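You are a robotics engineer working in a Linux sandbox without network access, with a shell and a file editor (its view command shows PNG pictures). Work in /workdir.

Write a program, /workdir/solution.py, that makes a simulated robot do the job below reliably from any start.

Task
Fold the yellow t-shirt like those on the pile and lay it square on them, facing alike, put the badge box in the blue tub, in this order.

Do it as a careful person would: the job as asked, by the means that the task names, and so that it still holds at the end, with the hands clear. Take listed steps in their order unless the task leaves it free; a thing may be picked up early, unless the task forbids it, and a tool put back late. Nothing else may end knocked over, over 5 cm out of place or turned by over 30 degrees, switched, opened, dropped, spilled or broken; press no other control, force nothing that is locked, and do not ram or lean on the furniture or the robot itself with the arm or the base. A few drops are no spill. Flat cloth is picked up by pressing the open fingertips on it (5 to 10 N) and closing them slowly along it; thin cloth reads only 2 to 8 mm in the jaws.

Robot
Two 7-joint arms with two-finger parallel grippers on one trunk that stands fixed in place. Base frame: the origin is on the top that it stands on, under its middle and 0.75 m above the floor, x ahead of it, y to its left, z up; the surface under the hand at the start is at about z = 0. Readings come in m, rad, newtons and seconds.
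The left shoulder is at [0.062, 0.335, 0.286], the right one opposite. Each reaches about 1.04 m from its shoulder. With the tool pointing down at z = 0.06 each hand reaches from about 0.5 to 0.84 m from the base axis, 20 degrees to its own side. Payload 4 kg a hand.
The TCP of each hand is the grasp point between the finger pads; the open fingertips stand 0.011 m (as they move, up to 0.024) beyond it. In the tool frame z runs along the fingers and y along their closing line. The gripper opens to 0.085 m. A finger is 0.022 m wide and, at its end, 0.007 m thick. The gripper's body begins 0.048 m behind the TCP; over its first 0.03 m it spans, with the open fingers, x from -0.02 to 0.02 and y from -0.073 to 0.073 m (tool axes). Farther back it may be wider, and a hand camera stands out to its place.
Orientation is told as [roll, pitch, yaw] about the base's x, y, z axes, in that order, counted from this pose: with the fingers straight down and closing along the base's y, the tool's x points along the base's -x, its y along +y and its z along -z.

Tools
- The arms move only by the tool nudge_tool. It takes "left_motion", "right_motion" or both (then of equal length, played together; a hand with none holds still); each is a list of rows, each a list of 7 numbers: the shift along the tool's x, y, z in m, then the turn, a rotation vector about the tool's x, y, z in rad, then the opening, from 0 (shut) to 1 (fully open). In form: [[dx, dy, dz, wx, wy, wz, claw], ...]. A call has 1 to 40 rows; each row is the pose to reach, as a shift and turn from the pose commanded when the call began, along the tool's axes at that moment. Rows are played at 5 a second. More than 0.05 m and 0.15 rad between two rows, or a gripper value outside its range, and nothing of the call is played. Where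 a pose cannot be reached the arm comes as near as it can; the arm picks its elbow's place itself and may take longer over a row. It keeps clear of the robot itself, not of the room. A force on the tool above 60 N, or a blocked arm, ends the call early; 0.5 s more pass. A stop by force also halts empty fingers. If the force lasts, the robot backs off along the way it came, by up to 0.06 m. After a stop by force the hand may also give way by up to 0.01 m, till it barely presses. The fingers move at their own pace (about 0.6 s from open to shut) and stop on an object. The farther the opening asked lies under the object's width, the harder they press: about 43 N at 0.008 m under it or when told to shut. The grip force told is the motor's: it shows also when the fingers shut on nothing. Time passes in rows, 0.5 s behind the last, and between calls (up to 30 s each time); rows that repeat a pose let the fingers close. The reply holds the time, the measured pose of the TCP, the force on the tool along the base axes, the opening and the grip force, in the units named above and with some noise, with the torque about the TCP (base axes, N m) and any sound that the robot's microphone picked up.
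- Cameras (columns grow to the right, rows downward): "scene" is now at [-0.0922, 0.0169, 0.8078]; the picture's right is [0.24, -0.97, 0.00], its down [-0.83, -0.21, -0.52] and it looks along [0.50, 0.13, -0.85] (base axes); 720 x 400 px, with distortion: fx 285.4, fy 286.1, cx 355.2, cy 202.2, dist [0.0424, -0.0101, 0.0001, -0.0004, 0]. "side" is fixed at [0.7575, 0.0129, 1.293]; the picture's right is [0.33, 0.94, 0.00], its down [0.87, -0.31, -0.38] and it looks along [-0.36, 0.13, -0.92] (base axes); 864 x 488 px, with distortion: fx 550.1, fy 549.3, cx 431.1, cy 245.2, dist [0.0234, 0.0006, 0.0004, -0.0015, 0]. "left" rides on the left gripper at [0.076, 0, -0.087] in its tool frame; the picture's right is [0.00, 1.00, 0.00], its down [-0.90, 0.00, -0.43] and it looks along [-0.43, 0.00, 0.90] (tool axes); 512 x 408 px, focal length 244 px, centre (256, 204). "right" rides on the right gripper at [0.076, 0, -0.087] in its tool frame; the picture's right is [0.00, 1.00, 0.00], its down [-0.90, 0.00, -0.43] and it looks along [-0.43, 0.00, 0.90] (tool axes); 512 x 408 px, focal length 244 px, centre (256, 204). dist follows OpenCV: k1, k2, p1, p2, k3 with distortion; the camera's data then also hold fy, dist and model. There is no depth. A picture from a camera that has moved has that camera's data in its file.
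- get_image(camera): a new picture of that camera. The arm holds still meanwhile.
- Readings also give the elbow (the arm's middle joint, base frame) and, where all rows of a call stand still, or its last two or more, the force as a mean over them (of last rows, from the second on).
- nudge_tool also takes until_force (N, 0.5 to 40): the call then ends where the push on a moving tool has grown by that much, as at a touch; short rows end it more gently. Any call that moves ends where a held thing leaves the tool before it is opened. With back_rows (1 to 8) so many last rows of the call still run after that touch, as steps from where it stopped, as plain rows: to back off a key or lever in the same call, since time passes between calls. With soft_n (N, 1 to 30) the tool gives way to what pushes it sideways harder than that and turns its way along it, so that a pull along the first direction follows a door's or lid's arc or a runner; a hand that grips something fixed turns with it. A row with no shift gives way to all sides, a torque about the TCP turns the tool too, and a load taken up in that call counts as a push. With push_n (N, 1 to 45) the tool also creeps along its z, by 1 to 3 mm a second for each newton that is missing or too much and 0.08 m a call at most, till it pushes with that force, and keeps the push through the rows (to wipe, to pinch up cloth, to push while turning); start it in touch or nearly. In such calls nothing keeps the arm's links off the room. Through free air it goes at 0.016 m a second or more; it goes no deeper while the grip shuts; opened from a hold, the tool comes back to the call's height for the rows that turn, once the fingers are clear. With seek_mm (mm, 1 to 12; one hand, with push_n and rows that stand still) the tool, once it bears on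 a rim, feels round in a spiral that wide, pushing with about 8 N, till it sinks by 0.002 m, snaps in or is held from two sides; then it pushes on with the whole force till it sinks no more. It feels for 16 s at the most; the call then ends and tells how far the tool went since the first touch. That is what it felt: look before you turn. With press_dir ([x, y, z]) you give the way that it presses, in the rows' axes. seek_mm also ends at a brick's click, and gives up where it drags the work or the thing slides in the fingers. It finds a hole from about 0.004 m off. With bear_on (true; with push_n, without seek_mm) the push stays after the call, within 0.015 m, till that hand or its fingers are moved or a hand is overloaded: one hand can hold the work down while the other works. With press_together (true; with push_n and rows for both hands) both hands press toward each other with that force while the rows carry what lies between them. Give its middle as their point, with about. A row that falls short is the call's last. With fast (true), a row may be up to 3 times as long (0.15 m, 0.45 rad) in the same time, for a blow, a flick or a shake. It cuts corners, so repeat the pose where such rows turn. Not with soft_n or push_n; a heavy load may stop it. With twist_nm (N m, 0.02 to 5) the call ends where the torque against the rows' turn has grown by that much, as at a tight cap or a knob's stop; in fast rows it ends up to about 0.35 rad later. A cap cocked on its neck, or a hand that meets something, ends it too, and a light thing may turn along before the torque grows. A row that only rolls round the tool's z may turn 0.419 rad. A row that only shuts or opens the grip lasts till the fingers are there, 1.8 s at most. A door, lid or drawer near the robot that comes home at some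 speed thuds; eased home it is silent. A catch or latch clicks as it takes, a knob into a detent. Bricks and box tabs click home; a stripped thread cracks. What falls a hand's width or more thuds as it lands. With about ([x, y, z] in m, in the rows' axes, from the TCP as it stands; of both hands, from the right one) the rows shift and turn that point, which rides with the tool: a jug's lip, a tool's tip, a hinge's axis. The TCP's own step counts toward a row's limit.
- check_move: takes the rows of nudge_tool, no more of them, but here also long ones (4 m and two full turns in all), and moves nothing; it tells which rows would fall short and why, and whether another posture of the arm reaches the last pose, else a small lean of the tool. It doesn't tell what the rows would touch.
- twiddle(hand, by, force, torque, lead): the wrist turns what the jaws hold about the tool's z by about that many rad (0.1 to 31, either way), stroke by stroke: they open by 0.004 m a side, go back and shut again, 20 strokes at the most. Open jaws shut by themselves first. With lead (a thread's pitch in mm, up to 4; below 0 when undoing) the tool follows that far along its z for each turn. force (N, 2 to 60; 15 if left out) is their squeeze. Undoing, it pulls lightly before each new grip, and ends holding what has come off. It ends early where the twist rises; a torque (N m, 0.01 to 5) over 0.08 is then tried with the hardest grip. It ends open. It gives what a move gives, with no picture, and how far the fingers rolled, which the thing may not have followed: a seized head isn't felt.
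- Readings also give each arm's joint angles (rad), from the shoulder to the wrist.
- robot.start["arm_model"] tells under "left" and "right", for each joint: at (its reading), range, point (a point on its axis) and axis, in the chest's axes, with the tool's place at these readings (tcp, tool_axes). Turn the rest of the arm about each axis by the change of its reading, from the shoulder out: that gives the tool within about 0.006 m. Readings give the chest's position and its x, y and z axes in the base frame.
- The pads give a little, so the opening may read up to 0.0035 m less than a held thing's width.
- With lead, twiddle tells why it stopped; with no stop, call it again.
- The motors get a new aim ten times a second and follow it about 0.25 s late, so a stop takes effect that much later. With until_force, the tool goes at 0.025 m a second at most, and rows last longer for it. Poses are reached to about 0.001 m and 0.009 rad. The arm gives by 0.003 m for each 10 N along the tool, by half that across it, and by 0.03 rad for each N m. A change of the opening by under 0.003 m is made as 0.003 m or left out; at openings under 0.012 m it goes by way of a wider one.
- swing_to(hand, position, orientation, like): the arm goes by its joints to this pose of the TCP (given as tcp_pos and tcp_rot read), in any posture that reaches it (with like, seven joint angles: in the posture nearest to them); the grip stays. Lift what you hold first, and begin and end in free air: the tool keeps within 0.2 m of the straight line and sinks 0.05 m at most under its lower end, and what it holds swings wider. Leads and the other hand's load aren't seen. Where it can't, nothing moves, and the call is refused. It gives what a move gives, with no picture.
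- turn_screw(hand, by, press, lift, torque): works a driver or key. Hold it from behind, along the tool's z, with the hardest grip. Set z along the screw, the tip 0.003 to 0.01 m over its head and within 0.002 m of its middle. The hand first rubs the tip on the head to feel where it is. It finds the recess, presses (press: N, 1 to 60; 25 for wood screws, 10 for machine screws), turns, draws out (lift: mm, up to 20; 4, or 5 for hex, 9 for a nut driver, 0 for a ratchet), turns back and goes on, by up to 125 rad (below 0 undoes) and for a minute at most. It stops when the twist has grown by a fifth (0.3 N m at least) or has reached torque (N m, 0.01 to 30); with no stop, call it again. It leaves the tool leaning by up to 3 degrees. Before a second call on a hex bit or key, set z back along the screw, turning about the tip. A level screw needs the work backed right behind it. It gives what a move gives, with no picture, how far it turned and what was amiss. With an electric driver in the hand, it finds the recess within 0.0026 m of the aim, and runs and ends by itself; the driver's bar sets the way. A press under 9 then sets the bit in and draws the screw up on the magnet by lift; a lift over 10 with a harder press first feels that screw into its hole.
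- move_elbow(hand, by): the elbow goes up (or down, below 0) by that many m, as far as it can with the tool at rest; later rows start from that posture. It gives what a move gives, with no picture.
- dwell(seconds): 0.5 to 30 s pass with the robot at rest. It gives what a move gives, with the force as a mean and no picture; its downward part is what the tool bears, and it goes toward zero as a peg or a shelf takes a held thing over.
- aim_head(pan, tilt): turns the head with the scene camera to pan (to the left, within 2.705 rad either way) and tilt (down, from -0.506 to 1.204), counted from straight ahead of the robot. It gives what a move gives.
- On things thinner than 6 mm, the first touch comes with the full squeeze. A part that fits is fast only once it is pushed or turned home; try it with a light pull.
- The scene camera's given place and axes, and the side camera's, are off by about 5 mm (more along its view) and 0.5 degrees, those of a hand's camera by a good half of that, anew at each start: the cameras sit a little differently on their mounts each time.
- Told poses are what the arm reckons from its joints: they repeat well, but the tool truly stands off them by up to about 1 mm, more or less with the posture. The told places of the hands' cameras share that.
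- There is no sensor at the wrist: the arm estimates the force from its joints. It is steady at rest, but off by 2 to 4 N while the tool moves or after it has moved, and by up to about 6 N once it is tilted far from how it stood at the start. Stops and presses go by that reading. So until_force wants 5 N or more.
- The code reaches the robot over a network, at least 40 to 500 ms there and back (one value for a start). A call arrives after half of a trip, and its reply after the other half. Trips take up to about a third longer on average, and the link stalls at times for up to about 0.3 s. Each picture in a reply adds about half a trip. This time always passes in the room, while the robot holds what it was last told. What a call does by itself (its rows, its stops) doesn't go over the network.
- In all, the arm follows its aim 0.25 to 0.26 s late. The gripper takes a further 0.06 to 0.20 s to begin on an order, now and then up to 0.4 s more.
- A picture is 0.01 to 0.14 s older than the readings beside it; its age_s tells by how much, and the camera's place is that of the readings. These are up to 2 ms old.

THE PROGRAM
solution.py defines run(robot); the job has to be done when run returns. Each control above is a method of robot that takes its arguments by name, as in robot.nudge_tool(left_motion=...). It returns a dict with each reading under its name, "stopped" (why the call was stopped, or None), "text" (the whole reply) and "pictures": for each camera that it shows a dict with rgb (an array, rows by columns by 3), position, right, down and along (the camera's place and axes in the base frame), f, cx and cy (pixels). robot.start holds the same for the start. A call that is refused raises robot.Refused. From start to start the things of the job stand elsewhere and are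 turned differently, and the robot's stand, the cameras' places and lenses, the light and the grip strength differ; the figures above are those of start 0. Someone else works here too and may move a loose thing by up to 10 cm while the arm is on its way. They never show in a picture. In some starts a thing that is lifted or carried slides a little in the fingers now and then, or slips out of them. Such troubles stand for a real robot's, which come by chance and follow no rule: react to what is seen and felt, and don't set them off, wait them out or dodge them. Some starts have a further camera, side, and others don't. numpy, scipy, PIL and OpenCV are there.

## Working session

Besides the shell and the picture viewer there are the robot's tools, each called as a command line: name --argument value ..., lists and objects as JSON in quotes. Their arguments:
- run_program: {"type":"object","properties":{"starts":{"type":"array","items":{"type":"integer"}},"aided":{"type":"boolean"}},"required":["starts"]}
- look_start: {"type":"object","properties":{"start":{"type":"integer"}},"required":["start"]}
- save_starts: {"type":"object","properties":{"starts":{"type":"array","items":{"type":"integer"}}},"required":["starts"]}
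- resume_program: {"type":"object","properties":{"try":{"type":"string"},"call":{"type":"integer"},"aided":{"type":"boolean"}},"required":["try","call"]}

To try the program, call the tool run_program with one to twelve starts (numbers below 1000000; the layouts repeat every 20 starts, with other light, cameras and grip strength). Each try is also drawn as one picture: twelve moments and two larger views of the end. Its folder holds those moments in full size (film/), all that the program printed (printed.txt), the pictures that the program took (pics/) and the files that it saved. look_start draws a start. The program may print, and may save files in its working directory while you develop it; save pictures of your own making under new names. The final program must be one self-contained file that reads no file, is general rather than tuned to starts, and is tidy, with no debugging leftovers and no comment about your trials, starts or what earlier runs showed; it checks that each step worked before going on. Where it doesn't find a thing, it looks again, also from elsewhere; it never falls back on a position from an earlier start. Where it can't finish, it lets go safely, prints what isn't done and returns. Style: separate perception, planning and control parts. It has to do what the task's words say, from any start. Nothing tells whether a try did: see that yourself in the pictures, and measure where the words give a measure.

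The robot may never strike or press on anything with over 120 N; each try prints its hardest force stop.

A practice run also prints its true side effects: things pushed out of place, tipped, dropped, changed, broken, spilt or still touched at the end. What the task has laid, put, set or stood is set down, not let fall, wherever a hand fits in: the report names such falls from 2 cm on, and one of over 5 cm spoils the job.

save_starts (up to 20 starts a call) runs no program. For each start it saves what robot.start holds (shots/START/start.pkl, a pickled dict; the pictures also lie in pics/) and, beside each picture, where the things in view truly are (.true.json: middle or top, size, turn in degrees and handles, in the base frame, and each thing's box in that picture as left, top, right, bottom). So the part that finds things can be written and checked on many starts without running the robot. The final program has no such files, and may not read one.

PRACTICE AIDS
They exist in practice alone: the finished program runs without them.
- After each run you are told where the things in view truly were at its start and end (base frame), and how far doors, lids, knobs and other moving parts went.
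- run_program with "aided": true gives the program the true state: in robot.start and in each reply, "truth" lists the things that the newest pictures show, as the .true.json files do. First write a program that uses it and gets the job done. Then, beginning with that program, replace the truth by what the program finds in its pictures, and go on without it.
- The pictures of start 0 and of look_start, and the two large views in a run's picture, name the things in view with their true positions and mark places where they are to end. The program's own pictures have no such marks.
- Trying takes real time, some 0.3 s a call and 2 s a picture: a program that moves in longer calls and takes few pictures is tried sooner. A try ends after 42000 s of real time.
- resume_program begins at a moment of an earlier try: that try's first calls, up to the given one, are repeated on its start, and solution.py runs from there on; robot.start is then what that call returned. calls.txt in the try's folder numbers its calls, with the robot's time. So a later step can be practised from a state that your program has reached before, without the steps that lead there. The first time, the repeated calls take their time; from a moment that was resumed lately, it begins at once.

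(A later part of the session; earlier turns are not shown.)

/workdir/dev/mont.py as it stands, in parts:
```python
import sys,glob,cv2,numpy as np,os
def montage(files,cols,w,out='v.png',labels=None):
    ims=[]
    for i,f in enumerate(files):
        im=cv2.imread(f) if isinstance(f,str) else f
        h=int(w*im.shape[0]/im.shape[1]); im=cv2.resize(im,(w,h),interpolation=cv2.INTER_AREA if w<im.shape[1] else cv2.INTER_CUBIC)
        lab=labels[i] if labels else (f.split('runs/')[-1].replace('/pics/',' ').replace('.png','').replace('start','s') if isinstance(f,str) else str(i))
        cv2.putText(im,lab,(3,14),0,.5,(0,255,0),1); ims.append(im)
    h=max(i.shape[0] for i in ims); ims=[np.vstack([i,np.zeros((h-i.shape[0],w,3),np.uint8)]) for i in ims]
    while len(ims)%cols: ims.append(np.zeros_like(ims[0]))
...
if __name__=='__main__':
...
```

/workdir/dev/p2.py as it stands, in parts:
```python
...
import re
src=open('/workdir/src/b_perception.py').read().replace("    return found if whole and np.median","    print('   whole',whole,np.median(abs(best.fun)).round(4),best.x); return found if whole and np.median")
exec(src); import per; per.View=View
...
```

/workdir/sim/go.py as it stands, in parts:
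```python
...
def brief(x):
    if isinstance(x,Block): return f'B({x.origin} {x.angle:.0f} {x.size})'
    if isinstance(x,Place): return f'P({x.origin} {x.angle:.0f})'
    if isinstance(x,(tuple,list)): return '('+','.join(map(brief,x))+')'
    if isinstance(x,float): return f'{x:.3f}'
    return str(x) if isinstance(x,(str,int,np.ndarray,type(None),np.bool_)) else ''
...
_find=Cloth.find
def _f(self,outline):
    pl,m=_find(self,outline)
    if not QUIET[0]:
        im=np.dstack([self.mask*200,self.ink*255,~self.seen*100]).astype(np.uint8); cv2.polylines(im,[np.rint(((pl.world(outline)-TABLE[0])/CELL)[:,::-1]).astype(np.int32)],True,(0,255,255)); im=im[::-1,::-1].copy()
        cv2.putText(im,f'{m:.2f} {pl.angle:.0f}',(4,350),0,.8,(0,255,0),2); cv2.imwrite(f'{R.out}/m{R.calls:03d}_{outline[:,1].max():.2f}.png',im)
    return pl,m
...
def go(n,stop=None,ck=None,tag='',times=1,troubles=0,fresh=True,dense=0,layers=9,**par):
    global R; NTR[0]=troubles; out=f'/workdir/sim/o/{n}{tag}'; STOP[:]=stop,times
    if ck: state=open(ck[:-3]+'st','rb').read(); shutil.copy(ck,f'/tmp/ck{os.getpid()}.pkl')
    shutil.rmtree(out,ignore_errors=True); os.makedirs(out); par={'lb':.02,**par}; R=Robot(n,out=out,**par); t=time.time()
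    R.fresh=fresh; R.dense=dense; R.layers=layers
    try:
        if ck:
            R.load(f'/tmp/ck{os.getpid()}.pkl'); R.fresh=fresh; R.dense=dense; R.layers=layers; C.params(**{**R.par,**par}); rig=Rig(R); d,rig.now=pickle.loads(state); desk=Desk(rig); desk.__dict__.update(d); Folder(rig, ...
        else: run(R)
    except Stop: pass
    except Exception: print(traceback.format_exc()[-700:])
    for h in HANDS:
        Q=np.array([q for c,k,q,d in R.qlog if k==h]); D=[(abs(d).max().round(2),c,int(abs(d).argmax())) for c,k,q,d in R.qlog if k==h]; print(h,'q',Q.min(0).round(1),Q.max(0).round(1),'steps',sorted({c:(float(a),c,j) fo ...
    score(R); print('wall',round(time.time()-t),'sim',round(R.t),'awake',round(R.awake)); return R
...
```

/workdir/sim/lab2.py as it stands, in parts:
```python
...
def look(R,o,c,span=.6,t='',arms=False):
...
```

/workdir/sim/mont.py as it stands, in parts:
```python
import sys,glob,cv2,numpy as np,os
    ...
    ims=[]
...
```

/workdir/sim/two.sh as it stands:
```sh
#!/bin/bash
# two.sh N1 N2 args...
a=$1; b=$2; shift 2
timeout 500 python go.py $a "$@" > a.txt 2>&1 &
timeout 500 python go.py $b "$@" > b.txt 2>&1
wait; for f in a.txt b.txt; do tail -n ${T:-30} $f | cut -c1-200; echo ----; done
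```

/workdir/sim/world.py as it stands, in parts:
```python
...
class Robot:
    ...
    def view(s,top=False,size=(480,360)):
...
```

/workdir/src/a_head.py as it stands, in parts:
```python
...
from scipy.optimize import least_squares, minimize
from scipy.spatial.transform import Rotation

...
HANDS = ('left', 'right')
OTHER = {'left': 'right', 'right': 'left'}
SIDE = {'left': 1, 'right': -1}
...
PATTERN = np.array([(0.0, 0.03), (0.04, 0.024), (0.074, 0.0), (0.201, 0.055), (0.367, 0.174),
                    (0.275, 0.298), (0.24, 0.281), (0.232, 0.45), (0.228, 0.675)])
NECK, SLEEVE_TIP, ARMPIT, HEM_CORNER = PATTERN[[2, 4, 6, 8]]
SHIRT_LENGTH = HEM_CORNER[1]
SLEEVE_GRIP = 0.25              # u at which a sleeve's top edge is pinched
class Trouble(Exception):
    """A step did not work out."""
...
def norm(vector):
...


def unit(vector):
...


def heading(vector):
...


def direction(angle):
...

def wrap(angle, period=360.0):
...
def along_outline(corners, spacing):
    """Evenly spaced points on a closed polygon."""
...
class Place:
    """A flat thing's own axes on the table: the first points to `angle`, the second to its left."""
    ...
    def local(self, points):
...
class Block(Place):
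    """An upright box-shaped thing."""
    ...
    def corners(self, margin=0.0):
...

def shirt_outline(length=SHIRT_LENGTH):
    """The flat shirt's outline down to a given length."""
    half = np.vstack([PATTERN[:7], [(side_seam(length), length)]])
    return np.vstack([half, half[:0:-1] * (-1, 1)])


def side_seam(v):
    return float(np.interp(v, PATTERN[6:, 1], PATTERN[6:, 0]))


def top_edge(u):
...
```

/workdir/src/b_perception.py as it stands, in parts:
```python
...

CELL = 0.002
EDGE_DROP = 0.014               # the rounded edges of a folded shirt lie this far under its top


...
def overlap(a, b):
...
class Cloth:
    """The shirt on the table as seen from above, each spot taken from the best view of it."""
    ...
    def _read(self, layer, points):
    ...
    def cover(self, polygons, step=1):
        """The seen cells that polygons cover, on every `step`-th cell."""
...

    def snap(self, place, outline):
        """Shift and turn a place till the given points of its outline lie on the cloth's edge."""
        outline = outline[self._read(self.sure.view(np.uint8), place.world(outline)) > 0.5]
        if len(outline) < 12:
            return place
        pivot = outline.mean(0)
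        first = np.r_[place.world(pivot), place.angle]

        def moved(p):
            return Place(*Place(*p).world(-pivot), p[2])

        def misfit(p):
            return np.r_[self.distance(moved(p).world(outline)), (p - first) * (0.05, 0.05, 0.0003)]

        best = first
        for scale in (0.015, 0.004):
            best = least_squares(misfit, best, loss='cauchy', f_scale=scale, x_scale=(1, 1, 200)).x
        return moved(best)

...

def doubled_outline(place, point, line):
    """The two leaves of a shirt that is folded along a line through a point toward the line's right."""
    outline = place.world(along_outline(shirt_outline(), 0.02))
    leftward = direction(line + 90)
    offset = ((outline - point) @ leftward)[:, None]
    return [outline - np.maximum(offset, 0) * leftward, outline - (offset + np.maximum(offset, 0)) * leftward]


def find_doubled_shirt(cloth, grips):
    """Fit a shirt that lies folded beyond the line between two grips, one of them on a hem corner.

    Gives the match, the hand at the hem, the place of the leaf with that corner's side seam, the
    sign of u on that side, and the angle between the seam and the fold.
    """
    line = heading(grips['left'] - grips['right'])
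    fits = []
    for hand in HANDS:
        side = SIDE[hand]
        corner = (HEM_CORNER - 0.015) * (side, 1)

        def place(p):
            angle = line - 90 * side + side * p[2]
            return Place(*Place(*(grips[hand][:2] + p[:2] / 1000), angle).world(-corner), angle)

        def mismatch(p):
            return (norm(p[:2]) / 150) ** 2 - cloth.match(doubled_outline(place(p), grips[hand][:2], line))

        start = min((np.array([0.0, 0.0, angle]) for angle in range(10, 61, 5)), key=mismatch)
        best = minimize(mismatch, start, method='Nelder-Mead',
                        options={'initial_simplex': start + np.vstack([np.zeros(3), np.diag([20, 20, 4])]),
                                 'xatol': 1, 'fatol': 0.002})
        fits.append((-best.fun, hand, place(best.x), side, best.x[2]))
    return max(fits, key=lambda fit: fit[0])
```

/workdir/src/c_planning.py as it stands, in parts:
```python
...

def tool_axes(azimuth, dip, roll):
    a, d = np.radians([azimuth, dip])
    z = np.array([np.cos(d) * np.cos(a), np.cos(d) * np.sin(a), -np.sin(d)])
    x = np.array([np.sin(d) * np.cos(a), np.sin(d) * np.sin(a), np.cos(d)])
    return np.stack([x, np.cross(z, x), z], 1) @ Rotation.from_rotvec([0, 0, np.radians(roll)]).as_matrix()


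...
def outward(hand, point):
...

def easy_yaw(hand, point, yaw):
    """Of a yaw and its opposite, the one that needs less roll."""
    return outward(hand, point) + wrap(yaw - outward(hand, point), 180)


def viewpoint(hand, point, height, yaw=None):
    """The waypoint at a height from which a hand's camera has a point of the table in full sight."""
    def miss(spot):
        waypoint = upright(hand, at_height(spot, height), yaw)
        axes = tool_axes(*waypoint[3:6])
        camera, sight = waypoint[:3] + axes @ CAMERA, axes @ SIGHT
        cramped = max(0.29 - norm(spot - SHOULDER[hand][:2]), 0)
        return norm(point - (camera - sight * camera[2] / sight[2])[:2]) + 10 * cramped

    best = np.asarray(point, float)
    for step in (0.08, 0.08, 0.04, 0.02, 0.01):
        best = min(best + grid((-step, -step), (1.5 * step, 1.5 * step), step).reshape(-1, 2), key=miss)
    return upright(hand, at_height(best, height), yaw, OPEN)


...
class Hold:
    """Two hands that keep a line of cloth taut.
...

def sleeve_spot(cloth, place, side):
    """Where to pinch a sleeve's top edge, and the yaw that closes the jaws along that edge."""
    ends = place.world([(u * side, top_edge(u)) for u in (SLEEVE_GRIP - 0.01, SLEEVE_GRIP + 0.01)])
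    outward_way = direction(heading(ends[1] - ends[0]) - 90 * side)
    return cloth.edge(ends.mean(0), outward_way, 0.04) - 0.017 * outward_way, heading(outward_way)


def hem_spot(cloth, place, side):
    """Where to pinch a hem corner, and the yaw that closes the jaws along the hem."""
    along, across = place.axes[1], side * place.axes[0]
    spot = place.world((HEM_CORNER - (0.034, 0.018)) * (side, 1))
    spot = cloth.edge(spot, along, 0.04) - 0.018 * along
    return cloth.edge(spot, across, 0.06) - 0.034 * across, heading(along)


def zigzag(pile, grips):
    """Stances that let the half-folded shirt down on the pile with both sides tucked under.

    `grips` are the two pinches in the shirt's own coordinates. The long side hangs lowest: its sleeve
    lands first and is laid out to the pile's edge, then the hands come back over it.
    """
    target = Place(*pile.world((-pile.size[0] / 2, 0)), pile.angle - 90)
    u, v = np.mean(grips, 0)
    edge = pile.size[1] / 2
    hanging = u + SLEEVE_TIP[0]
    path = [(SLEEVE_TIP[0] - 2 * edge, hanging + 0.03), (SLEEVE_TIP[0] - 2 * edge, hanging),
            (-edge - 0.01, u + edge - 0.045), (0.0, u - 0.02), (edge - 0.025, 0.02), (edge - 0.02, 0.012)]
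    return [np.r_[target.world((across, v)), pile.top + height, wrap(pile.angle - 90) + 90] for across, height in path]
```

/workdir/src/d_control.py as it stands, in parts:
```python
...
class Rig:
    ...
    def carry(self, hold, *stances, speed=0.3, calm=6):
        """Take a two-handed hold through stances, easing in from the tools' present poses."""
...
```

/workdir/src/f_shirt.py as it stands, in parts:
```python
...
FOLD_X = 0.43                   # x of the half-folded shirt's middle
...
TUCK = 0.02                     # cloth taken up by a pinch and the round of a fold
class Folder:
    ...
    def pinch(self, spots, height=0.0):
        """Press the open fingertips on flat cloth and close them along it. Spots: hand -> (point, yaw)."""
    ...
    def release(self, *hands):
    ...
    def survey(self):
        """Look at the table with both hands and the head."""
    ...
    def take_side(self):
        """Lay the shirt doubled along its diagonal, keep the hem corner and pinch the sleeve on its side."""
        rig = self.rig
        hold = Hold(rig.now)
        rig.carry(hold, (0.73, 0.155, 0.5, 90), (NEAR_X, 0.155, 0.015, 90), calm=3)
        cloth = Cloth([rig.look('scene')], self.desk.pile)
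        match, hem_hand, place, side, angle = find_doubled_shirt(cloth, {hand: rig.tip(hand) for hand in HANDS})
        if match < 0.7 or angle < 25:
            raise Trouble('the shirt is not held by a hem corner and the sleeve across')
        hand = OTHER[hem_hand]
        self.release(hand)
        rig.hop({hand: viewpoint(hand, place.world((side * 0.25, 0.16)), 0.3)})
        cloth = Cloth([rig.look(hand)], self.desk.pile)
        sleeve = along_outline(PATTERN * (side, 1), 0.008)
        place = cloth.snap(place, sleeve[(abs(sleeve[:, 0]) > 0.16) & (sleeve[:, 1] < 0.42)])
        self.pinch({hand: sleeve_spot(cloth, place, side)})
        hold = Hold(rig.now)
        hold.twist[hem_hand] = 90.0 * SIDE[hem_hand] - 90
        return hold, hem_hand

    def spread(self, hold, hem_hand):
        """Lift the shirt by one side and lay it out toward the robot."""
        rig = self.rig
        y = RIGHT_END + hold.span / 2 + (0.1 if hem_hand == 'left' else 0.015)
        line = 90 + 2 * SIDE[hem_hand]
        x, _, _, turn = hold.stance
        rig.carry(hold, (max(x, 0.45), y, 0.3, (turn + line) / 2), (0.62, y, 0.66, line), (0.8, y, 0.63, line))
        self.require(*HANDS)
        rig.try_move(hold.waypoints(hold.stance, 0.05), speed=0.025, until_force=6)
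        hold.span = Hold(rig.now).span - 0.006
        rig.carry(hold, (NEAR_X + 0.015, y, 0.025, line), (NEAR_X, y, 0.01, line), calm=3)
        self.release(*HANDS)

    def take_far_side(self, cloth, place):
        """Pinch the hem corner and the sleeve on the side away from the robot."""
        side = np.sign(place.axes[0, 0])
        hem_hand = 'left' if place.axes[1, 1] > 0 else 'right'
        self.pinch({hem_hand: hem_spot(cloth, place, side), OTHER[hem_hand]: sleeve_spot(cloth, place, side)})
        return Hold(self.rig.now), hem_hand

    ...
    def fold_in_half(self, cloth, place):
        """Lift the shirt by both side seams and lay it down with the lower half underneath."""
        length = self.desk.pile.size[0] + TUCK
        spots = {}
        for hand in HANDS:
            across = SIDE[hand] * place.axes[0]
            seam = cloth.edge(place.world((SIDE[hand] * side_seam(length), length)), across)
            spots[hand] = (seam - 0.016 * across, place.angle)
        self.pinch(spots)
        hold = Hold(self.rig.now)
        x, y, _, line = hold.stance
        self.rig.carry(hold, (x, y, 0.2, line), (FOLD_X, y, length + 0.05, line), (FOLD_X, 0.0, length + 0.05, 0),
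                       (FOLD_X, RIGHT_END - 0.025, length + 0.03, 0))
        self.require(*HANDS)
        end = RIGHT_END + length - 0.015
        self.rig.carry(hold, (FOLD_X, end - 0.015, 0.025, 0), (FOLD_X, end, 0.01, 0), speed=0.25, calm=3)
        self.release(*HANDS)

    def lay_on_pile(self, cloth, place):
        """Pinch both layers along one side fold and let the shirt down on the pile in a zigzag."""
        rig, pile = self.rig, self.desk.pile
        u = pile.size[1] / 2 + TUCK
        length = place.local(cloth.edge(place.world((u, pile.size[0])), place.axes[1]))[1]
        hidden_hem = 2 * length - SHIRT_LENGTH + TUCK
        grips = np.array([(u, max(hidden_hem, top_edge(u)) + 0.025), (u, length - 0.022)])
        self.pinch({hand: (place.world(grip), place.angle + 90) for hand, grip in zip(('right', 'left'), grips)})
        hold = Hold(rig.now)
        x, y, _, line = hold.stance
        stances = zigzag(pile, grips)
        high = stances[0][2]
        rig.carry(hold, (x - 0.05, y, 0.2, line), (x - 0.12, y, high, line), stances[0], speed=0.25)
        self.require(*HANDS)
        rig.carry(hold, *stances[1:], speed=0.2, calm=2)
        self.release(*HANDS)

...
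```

View /workdir/sim/v.png

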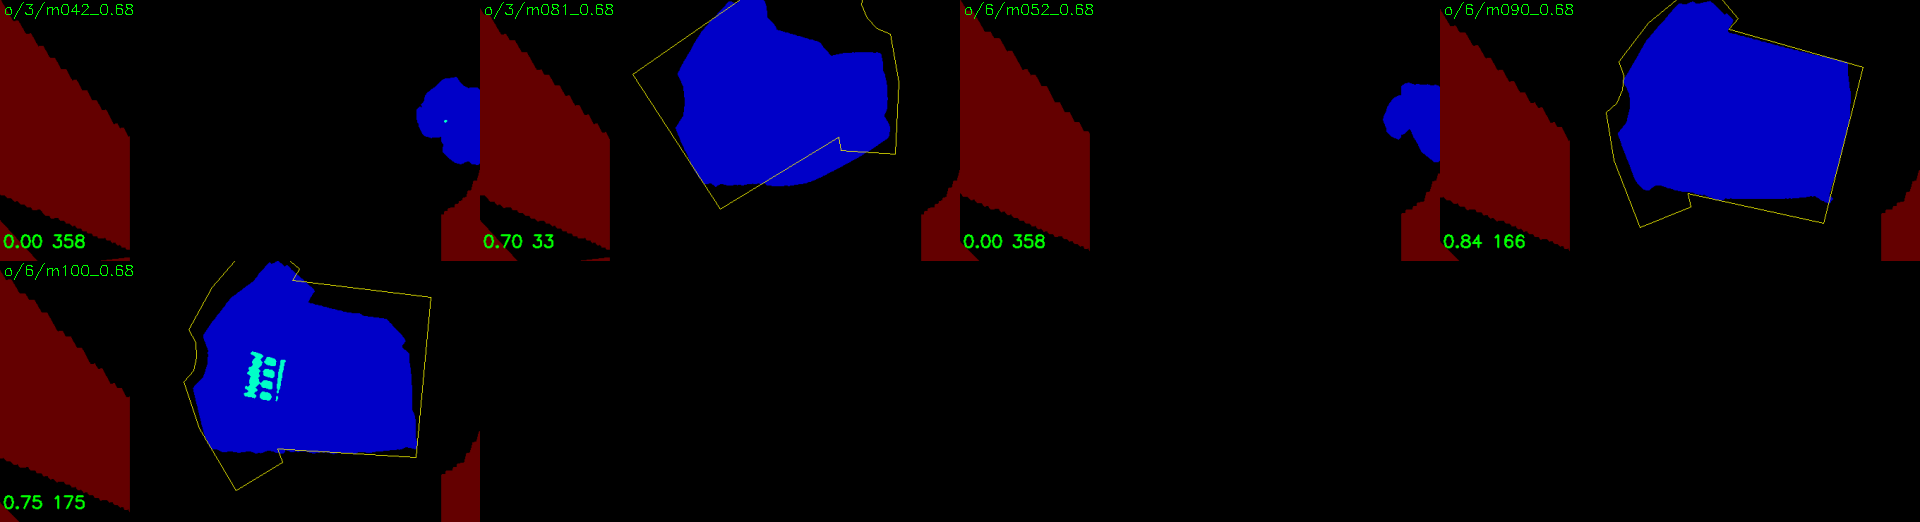

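```bash
cd /workdir; python - <<'E'
p='src/a_head.py'; s=open(p).read()
s=s.replace("from scipy.spatial.transform import Rotation","from scipy.spatial import cKDTree\nfrom scipy.spatial.transform import Rotation")
old=s[s.index("def shirt_outline("):s.index("def side_seam(")]
new='''class Warp:
    """Where the points of a spread shirt lie: a gently bent map from (u, v) to the table."""

    def __init__(self, weights):
        self.weights = weights
        self.angle = heading(weights[1])
        self.stretch = float(np.linalg.det(weights[1:3]))

    @staticmethod
    def terms(points):
        u, v = np.moveaxis(np.asarray(points, float) - ARMPIT * (0, 1), -1, 0)
        return np.stack([np.ones_like(u), u, v, u * v, u * u, v * v], -1)

    def world(self, points):
        return self.terms(points) @ self.weights


def way(place, point, step):
    """The direction on the table of a step from one of the shirt's points."""
    return unit(place.world(point + 0.01 * np.asarray(step)) - place.world(point))


def rigid_copy(shape, points):
    """A shape shifted and turned to lie as near to some points as it can."""
    own, other = ((p - p.mean(0)) @ (1, 1j) for p in (shape, points))
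    return Place(*points.mean(0), np.angle(other @ own.conj(), deg=True)).world(shape - shape.mean(0))


def shirt_outline(length=SHIRT_LENGTH, sleeves=True):
    """The flat shirt's outline down to a given length."""
    sleeve = PATTERN[4:6] if sleeves else [(SLEEVE_GRIP, top_edge(SLEEVE_GRIP))]
    half = np.vstack([PATTERN[:4], sleeve, ARMPIT, (side_seam(length), length)])
    return np.vstack([half, half[:0:-1] * (-1, 1)])


'''
s=s.replace(old,new); open(p,'w').write(s)

p='src/b_perception.py'; s=open(p).read()
old=s[s.index("    def snap(self, place, outline):"):s.index("def doubled_outline(")]
new='''    def _bend(self, angle, length):
        """Bend the shirt's outline onto the cloth's edge, starting from a given angle."""
        def marked(points, normals):
            return np.c_[points, 0.03 * normals]

        def facing(points):
            steps = np.roll(points, -1, 0) - np.roll(points, 1, 0)
            return np.c_[steps[:, 1], -steps[:, 0]] / np.linalg.norm(steps, axis=1)[:, None]

        rim = max(cv2.findContours(self.mask.view(np.uint8), cv2.RETR_EXTERNAL, cv2.CHAIN_APPROX_NONE)[0], key=len)
        cells = tuple(rim[::5, 0, ::-1].T)
        edge, normals = (layer[self.sure[cells]] for layer in (self.points[cells], facing(self.points[cells])))
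        edge_tree = cKDTree(marked(edge, normals))
        trunk, full = (along_outline(shirt_outline(length, sleeves), 0.01) for sleeves in (False, True))
        firm = np.flatnonzero((abs(trunk[:, 0]) < ARMPIT[0] - 0.01) | (trunk[:, 1] > ARMPIT[1]))
        terms, anchors = Warp.terms(np.vstack([trunk, full])), np.kron(Warp.terms(trunk), np.eye(2))
        spots = Place(*self.points[self.mask].mean(0), angle).world(np.vstack([trunk, full]) - full.mean(0))
        for scale, stiffness in np.geomspace((0.06, 1.0), (0.008, 0.2), 24):
            marks = marked(spots, np.vstack([facing(part) for part in np.split(spots, [len(trunk)])]))
            shown = firm[self._read(self.sure.view(np.uint8), spots[firm]) > 0.5]
            (to_edge, partners), (to_outline, owners) = edge_tree.query(marks[shown]), cKDTree(marks).query(edge_tree.data)
            own, seen = np.r_[shown, owners], np.r_[partners, np.arange(len(edge))]
            pulls = normals[seen] / np.hypot(1, np.r_[to_edge, to_outline] / scale)[:, None]
            rows = (terms[own][:, :, None] * pulls[:, None]).reshape(len(own), -1)
            goals = np.r_[(edge[seen] * pulls).sum(1), stiffness * rigid_copy(trunk, spots[:len(trunk)]).ravel()]
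            weights = np.linalg.lstsq(np.vstack([rows, stiffness * anchors]), goals, rcond=None)[0].reshape(-1, 2)
            spots = terms @ weights
        return Warp(weights)

    def find(self, length):
        """The best fit of the shirt down to a given length, and its match; sleeves may lie anyhow."""
        fits = []
        for angle in (0, 180):
            warp = self._bend(angle, length)
            trunk, full = (self.cover([warp.world(along_outline(shirt_outline(length, sleeves), 0.03))])
                           for sleeves in (False, True))
            fits.append((warp, overlap(trunk, self.mask & (trunk | ~full))))
        return max(fits, key=lambda fit: fit[1] - 0.2 * abs(fit[0].stretch - 1) + 0.1 * self.shows_print(fit[0]))

    def shows_print(self, place):
        return (self.ink & self.cover([place.world(PRINT.corners(0.03))])).sum() * CELL ** 2 > 0.0015


def assess(cloth, pile):
    """How the shirt lies, and its place: 'halved', 'flat' (print up), 'open' (spread somehow) or 'heap'."""
    if cloth.area < 0.12:
        return 'heap', None
    place, match = cloth.find(pile.size[0])
    if match > 0.88 and 0.8 < place.stretch < 1.15 and cloth.shows_print(place) and abs(wrap(place.angle)) < 25:
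        return 'halved', place
    place, match = cloth.find(SHIRT_LENGTH)
    if match < 0.82 or place.stretch < 0.65 or abs(wrap(place.angle, 180)) > 30:
        return 'heap', None
    return 'flat' if match > 0.9 and place.stretch > 0.78 and cloth.shows_print(place) else 'open', place


'''
s=s.replace(old,new)
s=s.replace('''CELL = 0.002
''','''CELL = 0.002
PRINT = Block(0.0, 0.21, 0.0, (0.14, 0.12, 0.0))       # on the shirt's front, in (u, v)
''')
old=s[s.index("def find_doubled_shirt("):]
new='''def find_doubled_shirt(cloth, grips):
    """Fit a shirt that lies folded beyond the line between two grips, one of them on a hem corner.

    Gives the match, the hand at the hem, the angle between that corner's side seam and the fold, and
    the places of the leaf with that seam and of the other leaf.
    """
    line = heading(grips['left'] - grips['right'])
    fits = []
    for hand in HANDS:
        def leaf(p, flip=1):
            side = SIDE[hand] * flip
            corner = Place(*grips[hand][:2], line).world(p[:2] * (0.001, 0.001 * flip))
            angle = line - 90 * SIDE[hand] + side * p[2]
            return Place(*Place(*corner, angle).world((0.015 - HEM_CORNER) * (side, 1)), angle)

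        def mismatch(p):
            return (norm(p[:2]) / 150) ** 2 - cloth.match(doubled_outline(leaf(p), grips[hand][:2], line))

        start = min((np.array([0.0, 0.0, angle]) for angle in range(0, 61, 5)), key=mismatch)
        best = minimize(mismatch, start, method='Nelder-Mead',
                        options={'initial_simplex': start + np.vstack([np.zeros(3), np.diag([20, 20, 4])]),
                                 'xatol': 1, 'fatol': 0.002})
        fits.append((-best.fun, hand, best.x[2], leaf(best.x), leaf(best.x, -1)))
    return max(fits, key=lambda fit: fit[0])
'''
s=s.replace(old,new); open(p,'w').write(s)

p='src/c_planning.py'; s=open(p).read()
old=s[s.index("def sleeve_spot("):s.index("def zigzag(")]
new='''def sleeve_spot(cloth, place, side):
    """Where to pinch a sleeve's top edge, and the yaw that closes the jaws along that edge."""
    point = np.array([side * SLEEVE_GRIP, top_edge(SLEEVE_GRIP)])
    rise, run = SLEEVE_TIP - PATTERN[3]
    out = way(place, point, (side * run, -rise))
    return cloth.edge(place.world(point), out, 0.07) - EDGE_GRIP * out, heading(out)


def hem_spot(cloth, place, side):
    """Where to pinch a hem corner, and the yaw that closes the jaws along the hem."""
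    point = (HEM_CORNER - (0.034, 0.034)) * (side, 1)
    along, across = way(place, point, (0, 1)), way(place, point, (side, 0))
    spot = cloth.edge(place.world(point), across, 0.06) - 0.034 * across
    return cloth.edge(spot, along, 0.06) - EDGE_GRIP * along, heading(along)


def seam_spot(cloth, place, side, v):
    """Where to pinch a side seam, and the yaw that closes the jaws along it."""
    point = np.array([side * side_seam(v), v])
    across = direction(heading(way(place, point, (0, 1))) - 90 * side)
    return cloth.edge(place.world(point), across) - EDGE_GRIP * across, heading(across)


'''
s=s.replace(old,new)
s=s.replace('''def tool_axes(''','''EDGE_GRIP = 0.016               # how far inside the cloth's edge a pinch is set


def tool_axes(''',1)
open(p,'w').write(s)

p='src/f_shirt.py'; s=open(p).read()
old=s[s.index("        match, hem_hand, place, side, angle"):s.index("    def spread(")]
new='''        match, hem_hand, angle, leaf, other_leaf = find_doubled_shirt(cloth, {hand: rig.tip(hand) for hand in HANDS})
        if match < 0.65:
            raise Trouble('the shirt is not held by a hem corner')
        hand, side = OTHER[hem_hand], SIDE[hem_hand]
        if angle < 33:
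            self.release(*HANDS)
            return self.take_far_side(self.survey(), other_leaf)
        self.release(hand)
        rig.hop({hand: viewpoint(hand, leaf.world((side * 0.25, 0.14)), 0.3)})
        self.pinch({hand: sleeve_spot(Cloth([rig.look(hand)], self.desk.pile), leaf, side)})
        hold = Hold(rig.now)
        hold.twist[hem_hand] = 90.0 * side - 90
        return hold, hem_hand

'''
s=s.replace(old,new)
s=s.replace('''        side = np.sign(place.axes[0, 0])
        hem_hand = 'left' if place.axes[1, 1] > 0 else 'right'
''','''        side = np.sign(direction(place.angle)[0])
        hem_hand = 'left' if side > 0 else 'right'
''')
old=s[s.index("        spots = {}\n"):s.index("        hold = Hold(self.rig.now)\n        x, y, _, line = hold.stance\n        self.rig.carry(hold, (x, y, 0.2, line), (FOLD_X")]
s=s.replace(old,"        self.pinch({hand: seam_spot(cloth, place, SIDE[hand], length) for hand in HANDS})\n")
s=s.replace("""        length = place.local(cloth.edge(place.world((u, pile.size[0])), place.axes[1]))[1]
        hidden_hem = 2 * length - SHIRT_LENGTH + TUCK
        grips = np.array([(u, max(hidden_hem, top_edge(u)) + 0.025), (u, length - 0.022)])
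""","""        hidden_hem = 2 * pile.size[0] - SHIRT_LENGTH + TUCK
        grips = np.array([(u, max(hidden_hem, top_edge(u)) + 0.025), (u, pile.size[0] - 0.022)])
""")
open(p,'w').write(s)
p='sim/go.py'; s=open(p).read()
s=s.replace("def _f(self,outline):\n    pl,m=_find(self,outline)","def _f(self,length):\n    pl,m=_find(self,length); outline=along_outline(shirt_outline(length),.02)").replace("f'{m:.2f} {pl.angle:.0f}'","f'{m:.2f} {pl.angle:.0f} {pl.stretch:.2f}'")
s=s.replace("    if isinstance(x,Place)","    if isinstance(x,Warp): return f'W({x.world((0,0))} {x.angle:.0f} {x.stretch:.2f})'\n    if isinstance(x,Place)").replace("'lb':.02,","'lb':.018,'comp':.03,")
open(p,'w').write(s)
E
cd sim; T=30 ./two.sh 3 6;  python mont.py 4 480 'o/3/m*.png' 'o/6/m*.png'
```

```text
[38] t=64/10 slide_basket None
[42] t=67/10 assess (heap,None)
[45] t=72/12 pick_up right {'right': [0.17, 0.44]}
[56] t=81/20 find_tip [ 0.594 -0.046  0.302] {'right': [0.17, 0.44]}
[57] t=83/23 take_tip None {'left': [-0.34, 0.19], 'right': [0.17, 0.44]}
[59] t=90/30 hand_over None {'left': [-0.34, 0.19]}
[69] t=93/33 find_tip [0.57  0.073 0.234] {'left': [-0.34, 0.19]}
[70] t=96/36 take_tip None {'left': [-0.34, 0.19], 'right': [0.22, 0.65]}
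[71] t=100/40 take_corners None {'left': [-0.34, 0.19], 'right': [0.22, 0.65]}
[73] t=104/44 find_doubled_shirt (0.906,right,45.864,P([0.529 0.394] 134),P([-0.099  0.394] 226))
[78] t=113/52 pinch None {'left': [0.21, 0.08], 'right': [0.22, 0.65]}
[78] t=113/52 take_side (,right) {'left': [0.21, 0.08], 'right': [0.22, 0.65]}
[82] t=126/66 spread None {}
[82] t=126/66 next_step False {}
[86] t=128/66 assess (open,W([0.406 0.417] 176 0.84))
[88] t=133/68 pinch None {'left': [-0.25, 0.11], 'right': [-0.2, 0.66]}
[88] t=133/68 take_far_side (,right) {'left': [-0.25, 0.11], 'right': [-0.2, 0.66]}
[92] t=145/81 spread None {}
[92] t=145/81 next_step False {}
[96] t=148/81 assess (flat,W([0.422 0.342] 176 0.81))
!! [97] t=148.6 SHORT left 4 [0.29  0.138 0.25 ] 0.0 [ 0.81  0.05  0.13  2.01 -0.01  1.09 -3.02]
[97] t=149 pinch TROUBLE an arm did not get to its place
[97] t=149 fold_in_half TROUBLE an arm did not get to its place
[97] t=149 next_step TROUBLE an arm did not get to its place
Trying again: an arm did not get to its place.
left q [-0.9 -0.2 -0.4  0.6 -2.2  0.4 -3. ] [0.8 1.1 0.8 2.4 0.2 1.9 0.8] steps [(0.46, 97, 0), (0.4, 43, 6), (0.38, 75, 3), (0.33, 81, 3)]
right q [-0.5 -0.2 -0.4  0.6 -2.3  0.4 -2.6] [0.8 1.  0.3 2.4 0.2 1.8 1.2] steps [(0.56, 71, 4), (0.32, 72, 3), (0.31, 91, 3), (0.31, 81, 3)]
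RESULT x -0.203 0.326 y -0.993 -0.392 size [0.529 0.602] neck [ 0.018 -0.443] top 0.047
{'basket': [0.0, -0.275, 0.0], 'board': [0.0, 0.0, 0.0], 'pile': [0.0, 0.0, 0.0], 'box': [0.049, 0.07, 0.0], 'tub': [0.0, 0.0, 0.0], 'tray': [0.037, 0.067, 0.0]}
wall 48 sim 149 awake 81
----
[48] t=79/10 slide_basket None
[52] t=82/10 assess (heap,None)
[56] t=89/14 pick_up right {'right': [0.09, 0.4]}
[61] t=95/20 find_tip [ 0.615 -0.033  0.356] {'right': [0.09, 0.4]}
[62] t=99/23 take_tip None {'left': [-0.33, 0.16], 'right': [0.09, 0.4]}
[64] t=106/30 hand_over None {'left': [-0.33, 0.16]}
[72] t=108/32 find_tip [0.599 0.06  0.233] {'left': [-0.33, 0.16]}
[73] t=111/35 take_tip None {'left': [-0.33, 0.16], 'right': [0.22, 0.65]}
[74] t=115/39 take_corners None {'left': [-0.33, 0.16], 'right': [0.22, 0.65]}
[76] t=119/43 find_doubled_shirt (0.939,right,45.499,P([0.526 0.397] 135),P([-0.096  0.397] 225))
[81] t=127/52 pinch None {'left': [0.23, 0.1], 'right': [0.22, 0.65]}
[81] t=127/52 take_side (,right) {'left': [0.23, 0.1], 'right': [0.22, 0.65]}
[85] t=140/65 spread None {}
[85] t=140/65 next_step False {}
[89] t=143/65 assess (open,W([0.406 0.409] 178 0.82))
[91] t=147/68 pinch None {'left': [-0.22, 0.09], 'right': [-0.2, 0.66]}
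[91] t=147/68 take_far_side (,right) {'left': [-0.22, 0.09], 'right': [-0.2, 0.66]}
[95] t=160/80 spread None {}
[95] t=160/80 next_step False {}
[99] t=162/80 assess (flat,W([0.407 0.4  ] 178 0.87))
!! [100] t=162.9 SHORT left 4 [0.302 0.144 0.25 ] 0.0 [ 0.82  0.06  0.18  2.   -0.01  1.09 -3.02]
[100] t=164 pinch TROUBLE an arm did not get to its place
[100] t=164 fold_in_half TROUBLE an arm did not get to its place
[100] t=164 next_step TROUBLE an arm did not get to its place
Trying again: an arm did not get to its place.
left q [-0.9 -0.2 -0.4  0.6 -2.1  0.4 -3. ] [0.8 1.1 0.9 2.4 0.2 1.9 1.1] steps [(0.48, 100, 0), (0.44, 53, 5), (0.38, 78, 3), (0.33, 10, 3)]
right q [-0.5 -0.2 -0.3  0.6 -2.2  0.4 -2.6] [0.8 1.  0.4 2.4 0.2 1.8 1.2] steps [(0.52, 74, 4), (0.32, 75, 3), (0.31, 94, 3), (0.31, 84, 3)]
RESULT x -0.2 0.364 y -0.981 -0.323 size [0.564 0.658] neck [ 0.016 -0.355] top 0.032
{'basket': [0.0, -0.266, 0.0], 'board': [0.0, 0.0, 0.0], 'pile': [0.0, 0.0, 0.0], 'box': [0.083, 0.091, 0.0], 'tub': [0.0, 0.0, 0.0], 'tray': [0.081, 0.082, 0.0]}
wall 51 sim 164 awake 80
----
```

View /workdir/sim/v.png

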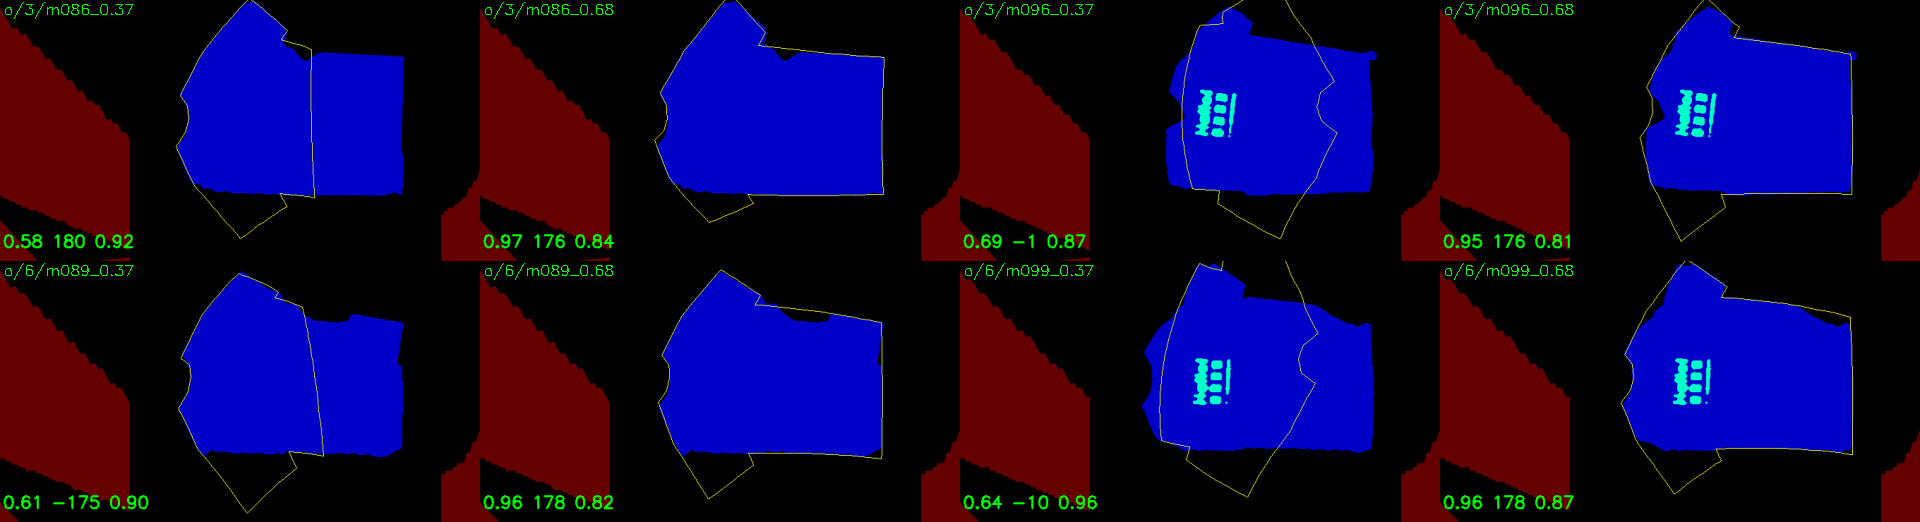

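```bash
cd /workdir; python - <<'E'
p='src/c_planning.py'; s=open(p).read()
old=s[s.index("def easy_yaw("):s.index("def viewpoint(")]
new='''def easy_yaw(hand, point, yaw, turn=0.0):
    """Of a yaw and its opposite, the one that needs less roll halfway through a coming turn."""
    easiest = outward(hand, point) - turn / 2
    return easiest + wrap(yaw - easiest, 180)


'''
s=s.replace(old,new); open(p,'w').write(s)
p='src/f_shirt.py'; s=open(p).read()
s=s.replace("""        self.pinch({hand: seam_spot(cloth, place, SIDE[hand], length) for hand in HANDS})
""","""        spots = {hand: seam_spot(cloth, place, SIDE[hand], length) for hand in HANDS}
        turn = -90 - wrap(place.angle - 90)
        self.pinch({hand: (point, easy_yaw(hand, point, yaw, turn)) for hand, (point, yaw) in spots.items()})
""")
open(p,'w').write(s)
E
cd sim; cp o/3/ck092.pkl /tmp/f3.pkl; cp o/3/ck092.st /tmp/f3.st;  cp o/6/ck095.pkl /tmp/f6.pkl; cp o/6/ck095.st /tmp/f6.st
cat > ck.sh <<'E'
#!/bin/bash
# ck.sh prefix N1 N2 args...
p=$1; a=$2; b=$3; shift 3
timeout 500 python go.py $a "ck='/tmp/$p$a.pkl'" "$@" > a.txt 2>&1 &
timeout 500 python go.py $b "ck='/tmp/$p$b.pkl'" "$@" > b.txt 2>&1
wait; for f in a.txt b.txt; do tail -n ${T:-30} $f | cut -c1-200; echo ----; done
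E
chmod +x ck.sh; ./ck.sh f 3 6;  python mont.py 8 240 'o/3/f*.jpg' 'o/6/f*.jpg'
```

```text
[96] t=148/81 assess (flat,W([0.421 0.342] 176 0.81))
[98] t=155/84 pinch None {'left': [-0.21, 0.41], 'right': [0.22, 0.39]}
[101] t=167/96 fold_in_half None {}
[101] t=167/96 next_step False {}
[105] t=172/96 assess (halved,W([ 0.432 -0.221] -1 0.85))
[132] t=222 slide_board TROUBLE the pile is not to be seen
[132] t=222 next_step TROUBLE the pile is not to be seen
Trying again: the pile is not to be seen.
left q [-1.  -0.2 -0.4  0.6 -0.3  0.3 -1.8] [1.  1.2 0.6 2.2 0.3 1.8 2.5] steps [(0.38, 99, 6), (0.24, 102, 6), (0.24, 93, 3), (0.23, 97, 5)]
right q [ 0.2 -0.3 -0.6  0.6 -0.1  0.7 -2.1] [1.1 1.1 0.2 2.1 0.5 1.8 2.4] steps [(0.37, 99, 6), (0.3, 93, 3), (0.23, 97, 6), (0.13, 100, 5)]
RESULT x -0.231 0.264 y -0.435 -0.133 size [0.495 0.301] neck [ 0.029 -0.387] top 0.047
{'basket': [0.0, -0.275, 0.0], 'board': [0.007, -0.399, 0.0], 'pile': [0.007, -0.399, 0.0], 'box': [0.049, 0.07, 0.0], 'tub': [0.0, 0.0, 0.0], 'tray': [0.037, 0.067, 0.0]}
wall 19 sim 222 awake 110
----
[99] t=162/80 assess (flat,W([0.406 0.4  ] 178 0.87))
[101] t=169/83 pinch None {'left': [-0.2, 0.4], 'right': [0.22, 0.38]}
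[104] t=181/95 fold_in_half None {}
[104] t=181/95 next_step False {}
[108] t=186/95 assess (halved,W([ 0.452 -0.209] -2 0.90))
[115] t=202/96 slide_board None
[117] t=208/99 pinch None {'left': [-0.18, 0.42], 'right': [-0.21, 0.11]}
!! [119] t=216.2 self 10 18 0.019
[120] t=221/113 lay_on_pile None {}
[120] t=221/113 next_step True {}
left q [-1.  -0.  -0.4  0.6 -0.3  0.3 -1.9] [0.9 1.2 0.6 2.2 0.4 1.8 2.5] steps [(0.37, 102, 6), (0.24, 105, 6), (0.24, 96, 3), (0.23, 100, 5)]
right q [ 0.2 -0.3 -0.5  0.6 -0.1  0.7 -2.1] [1.3 1.2 0.2 2.1 0.5 1.8 2.4] steps [(0.36, 102, 6), (0.3, 96, 3), (0.26, 116, 6), (0.24, 119, 3)]
RESULT x -0.139 0.239 y -0.174 0.162 size [0.378 0.336] neck [-0.098  0.066] top 0.185
{'basket': [0.0, -0.266, 0.0], 'board': [0.0, -0.396, 0.0], 'pile': [0.0, -0.396, 0.0], 'box': [0.083, 0.091, 0.0], 'tub': [0.0, 0.0, 0.0], 'tray': [0.081, 0.082, 0.0]}
wall 19 sim 221 awake 113
----
```

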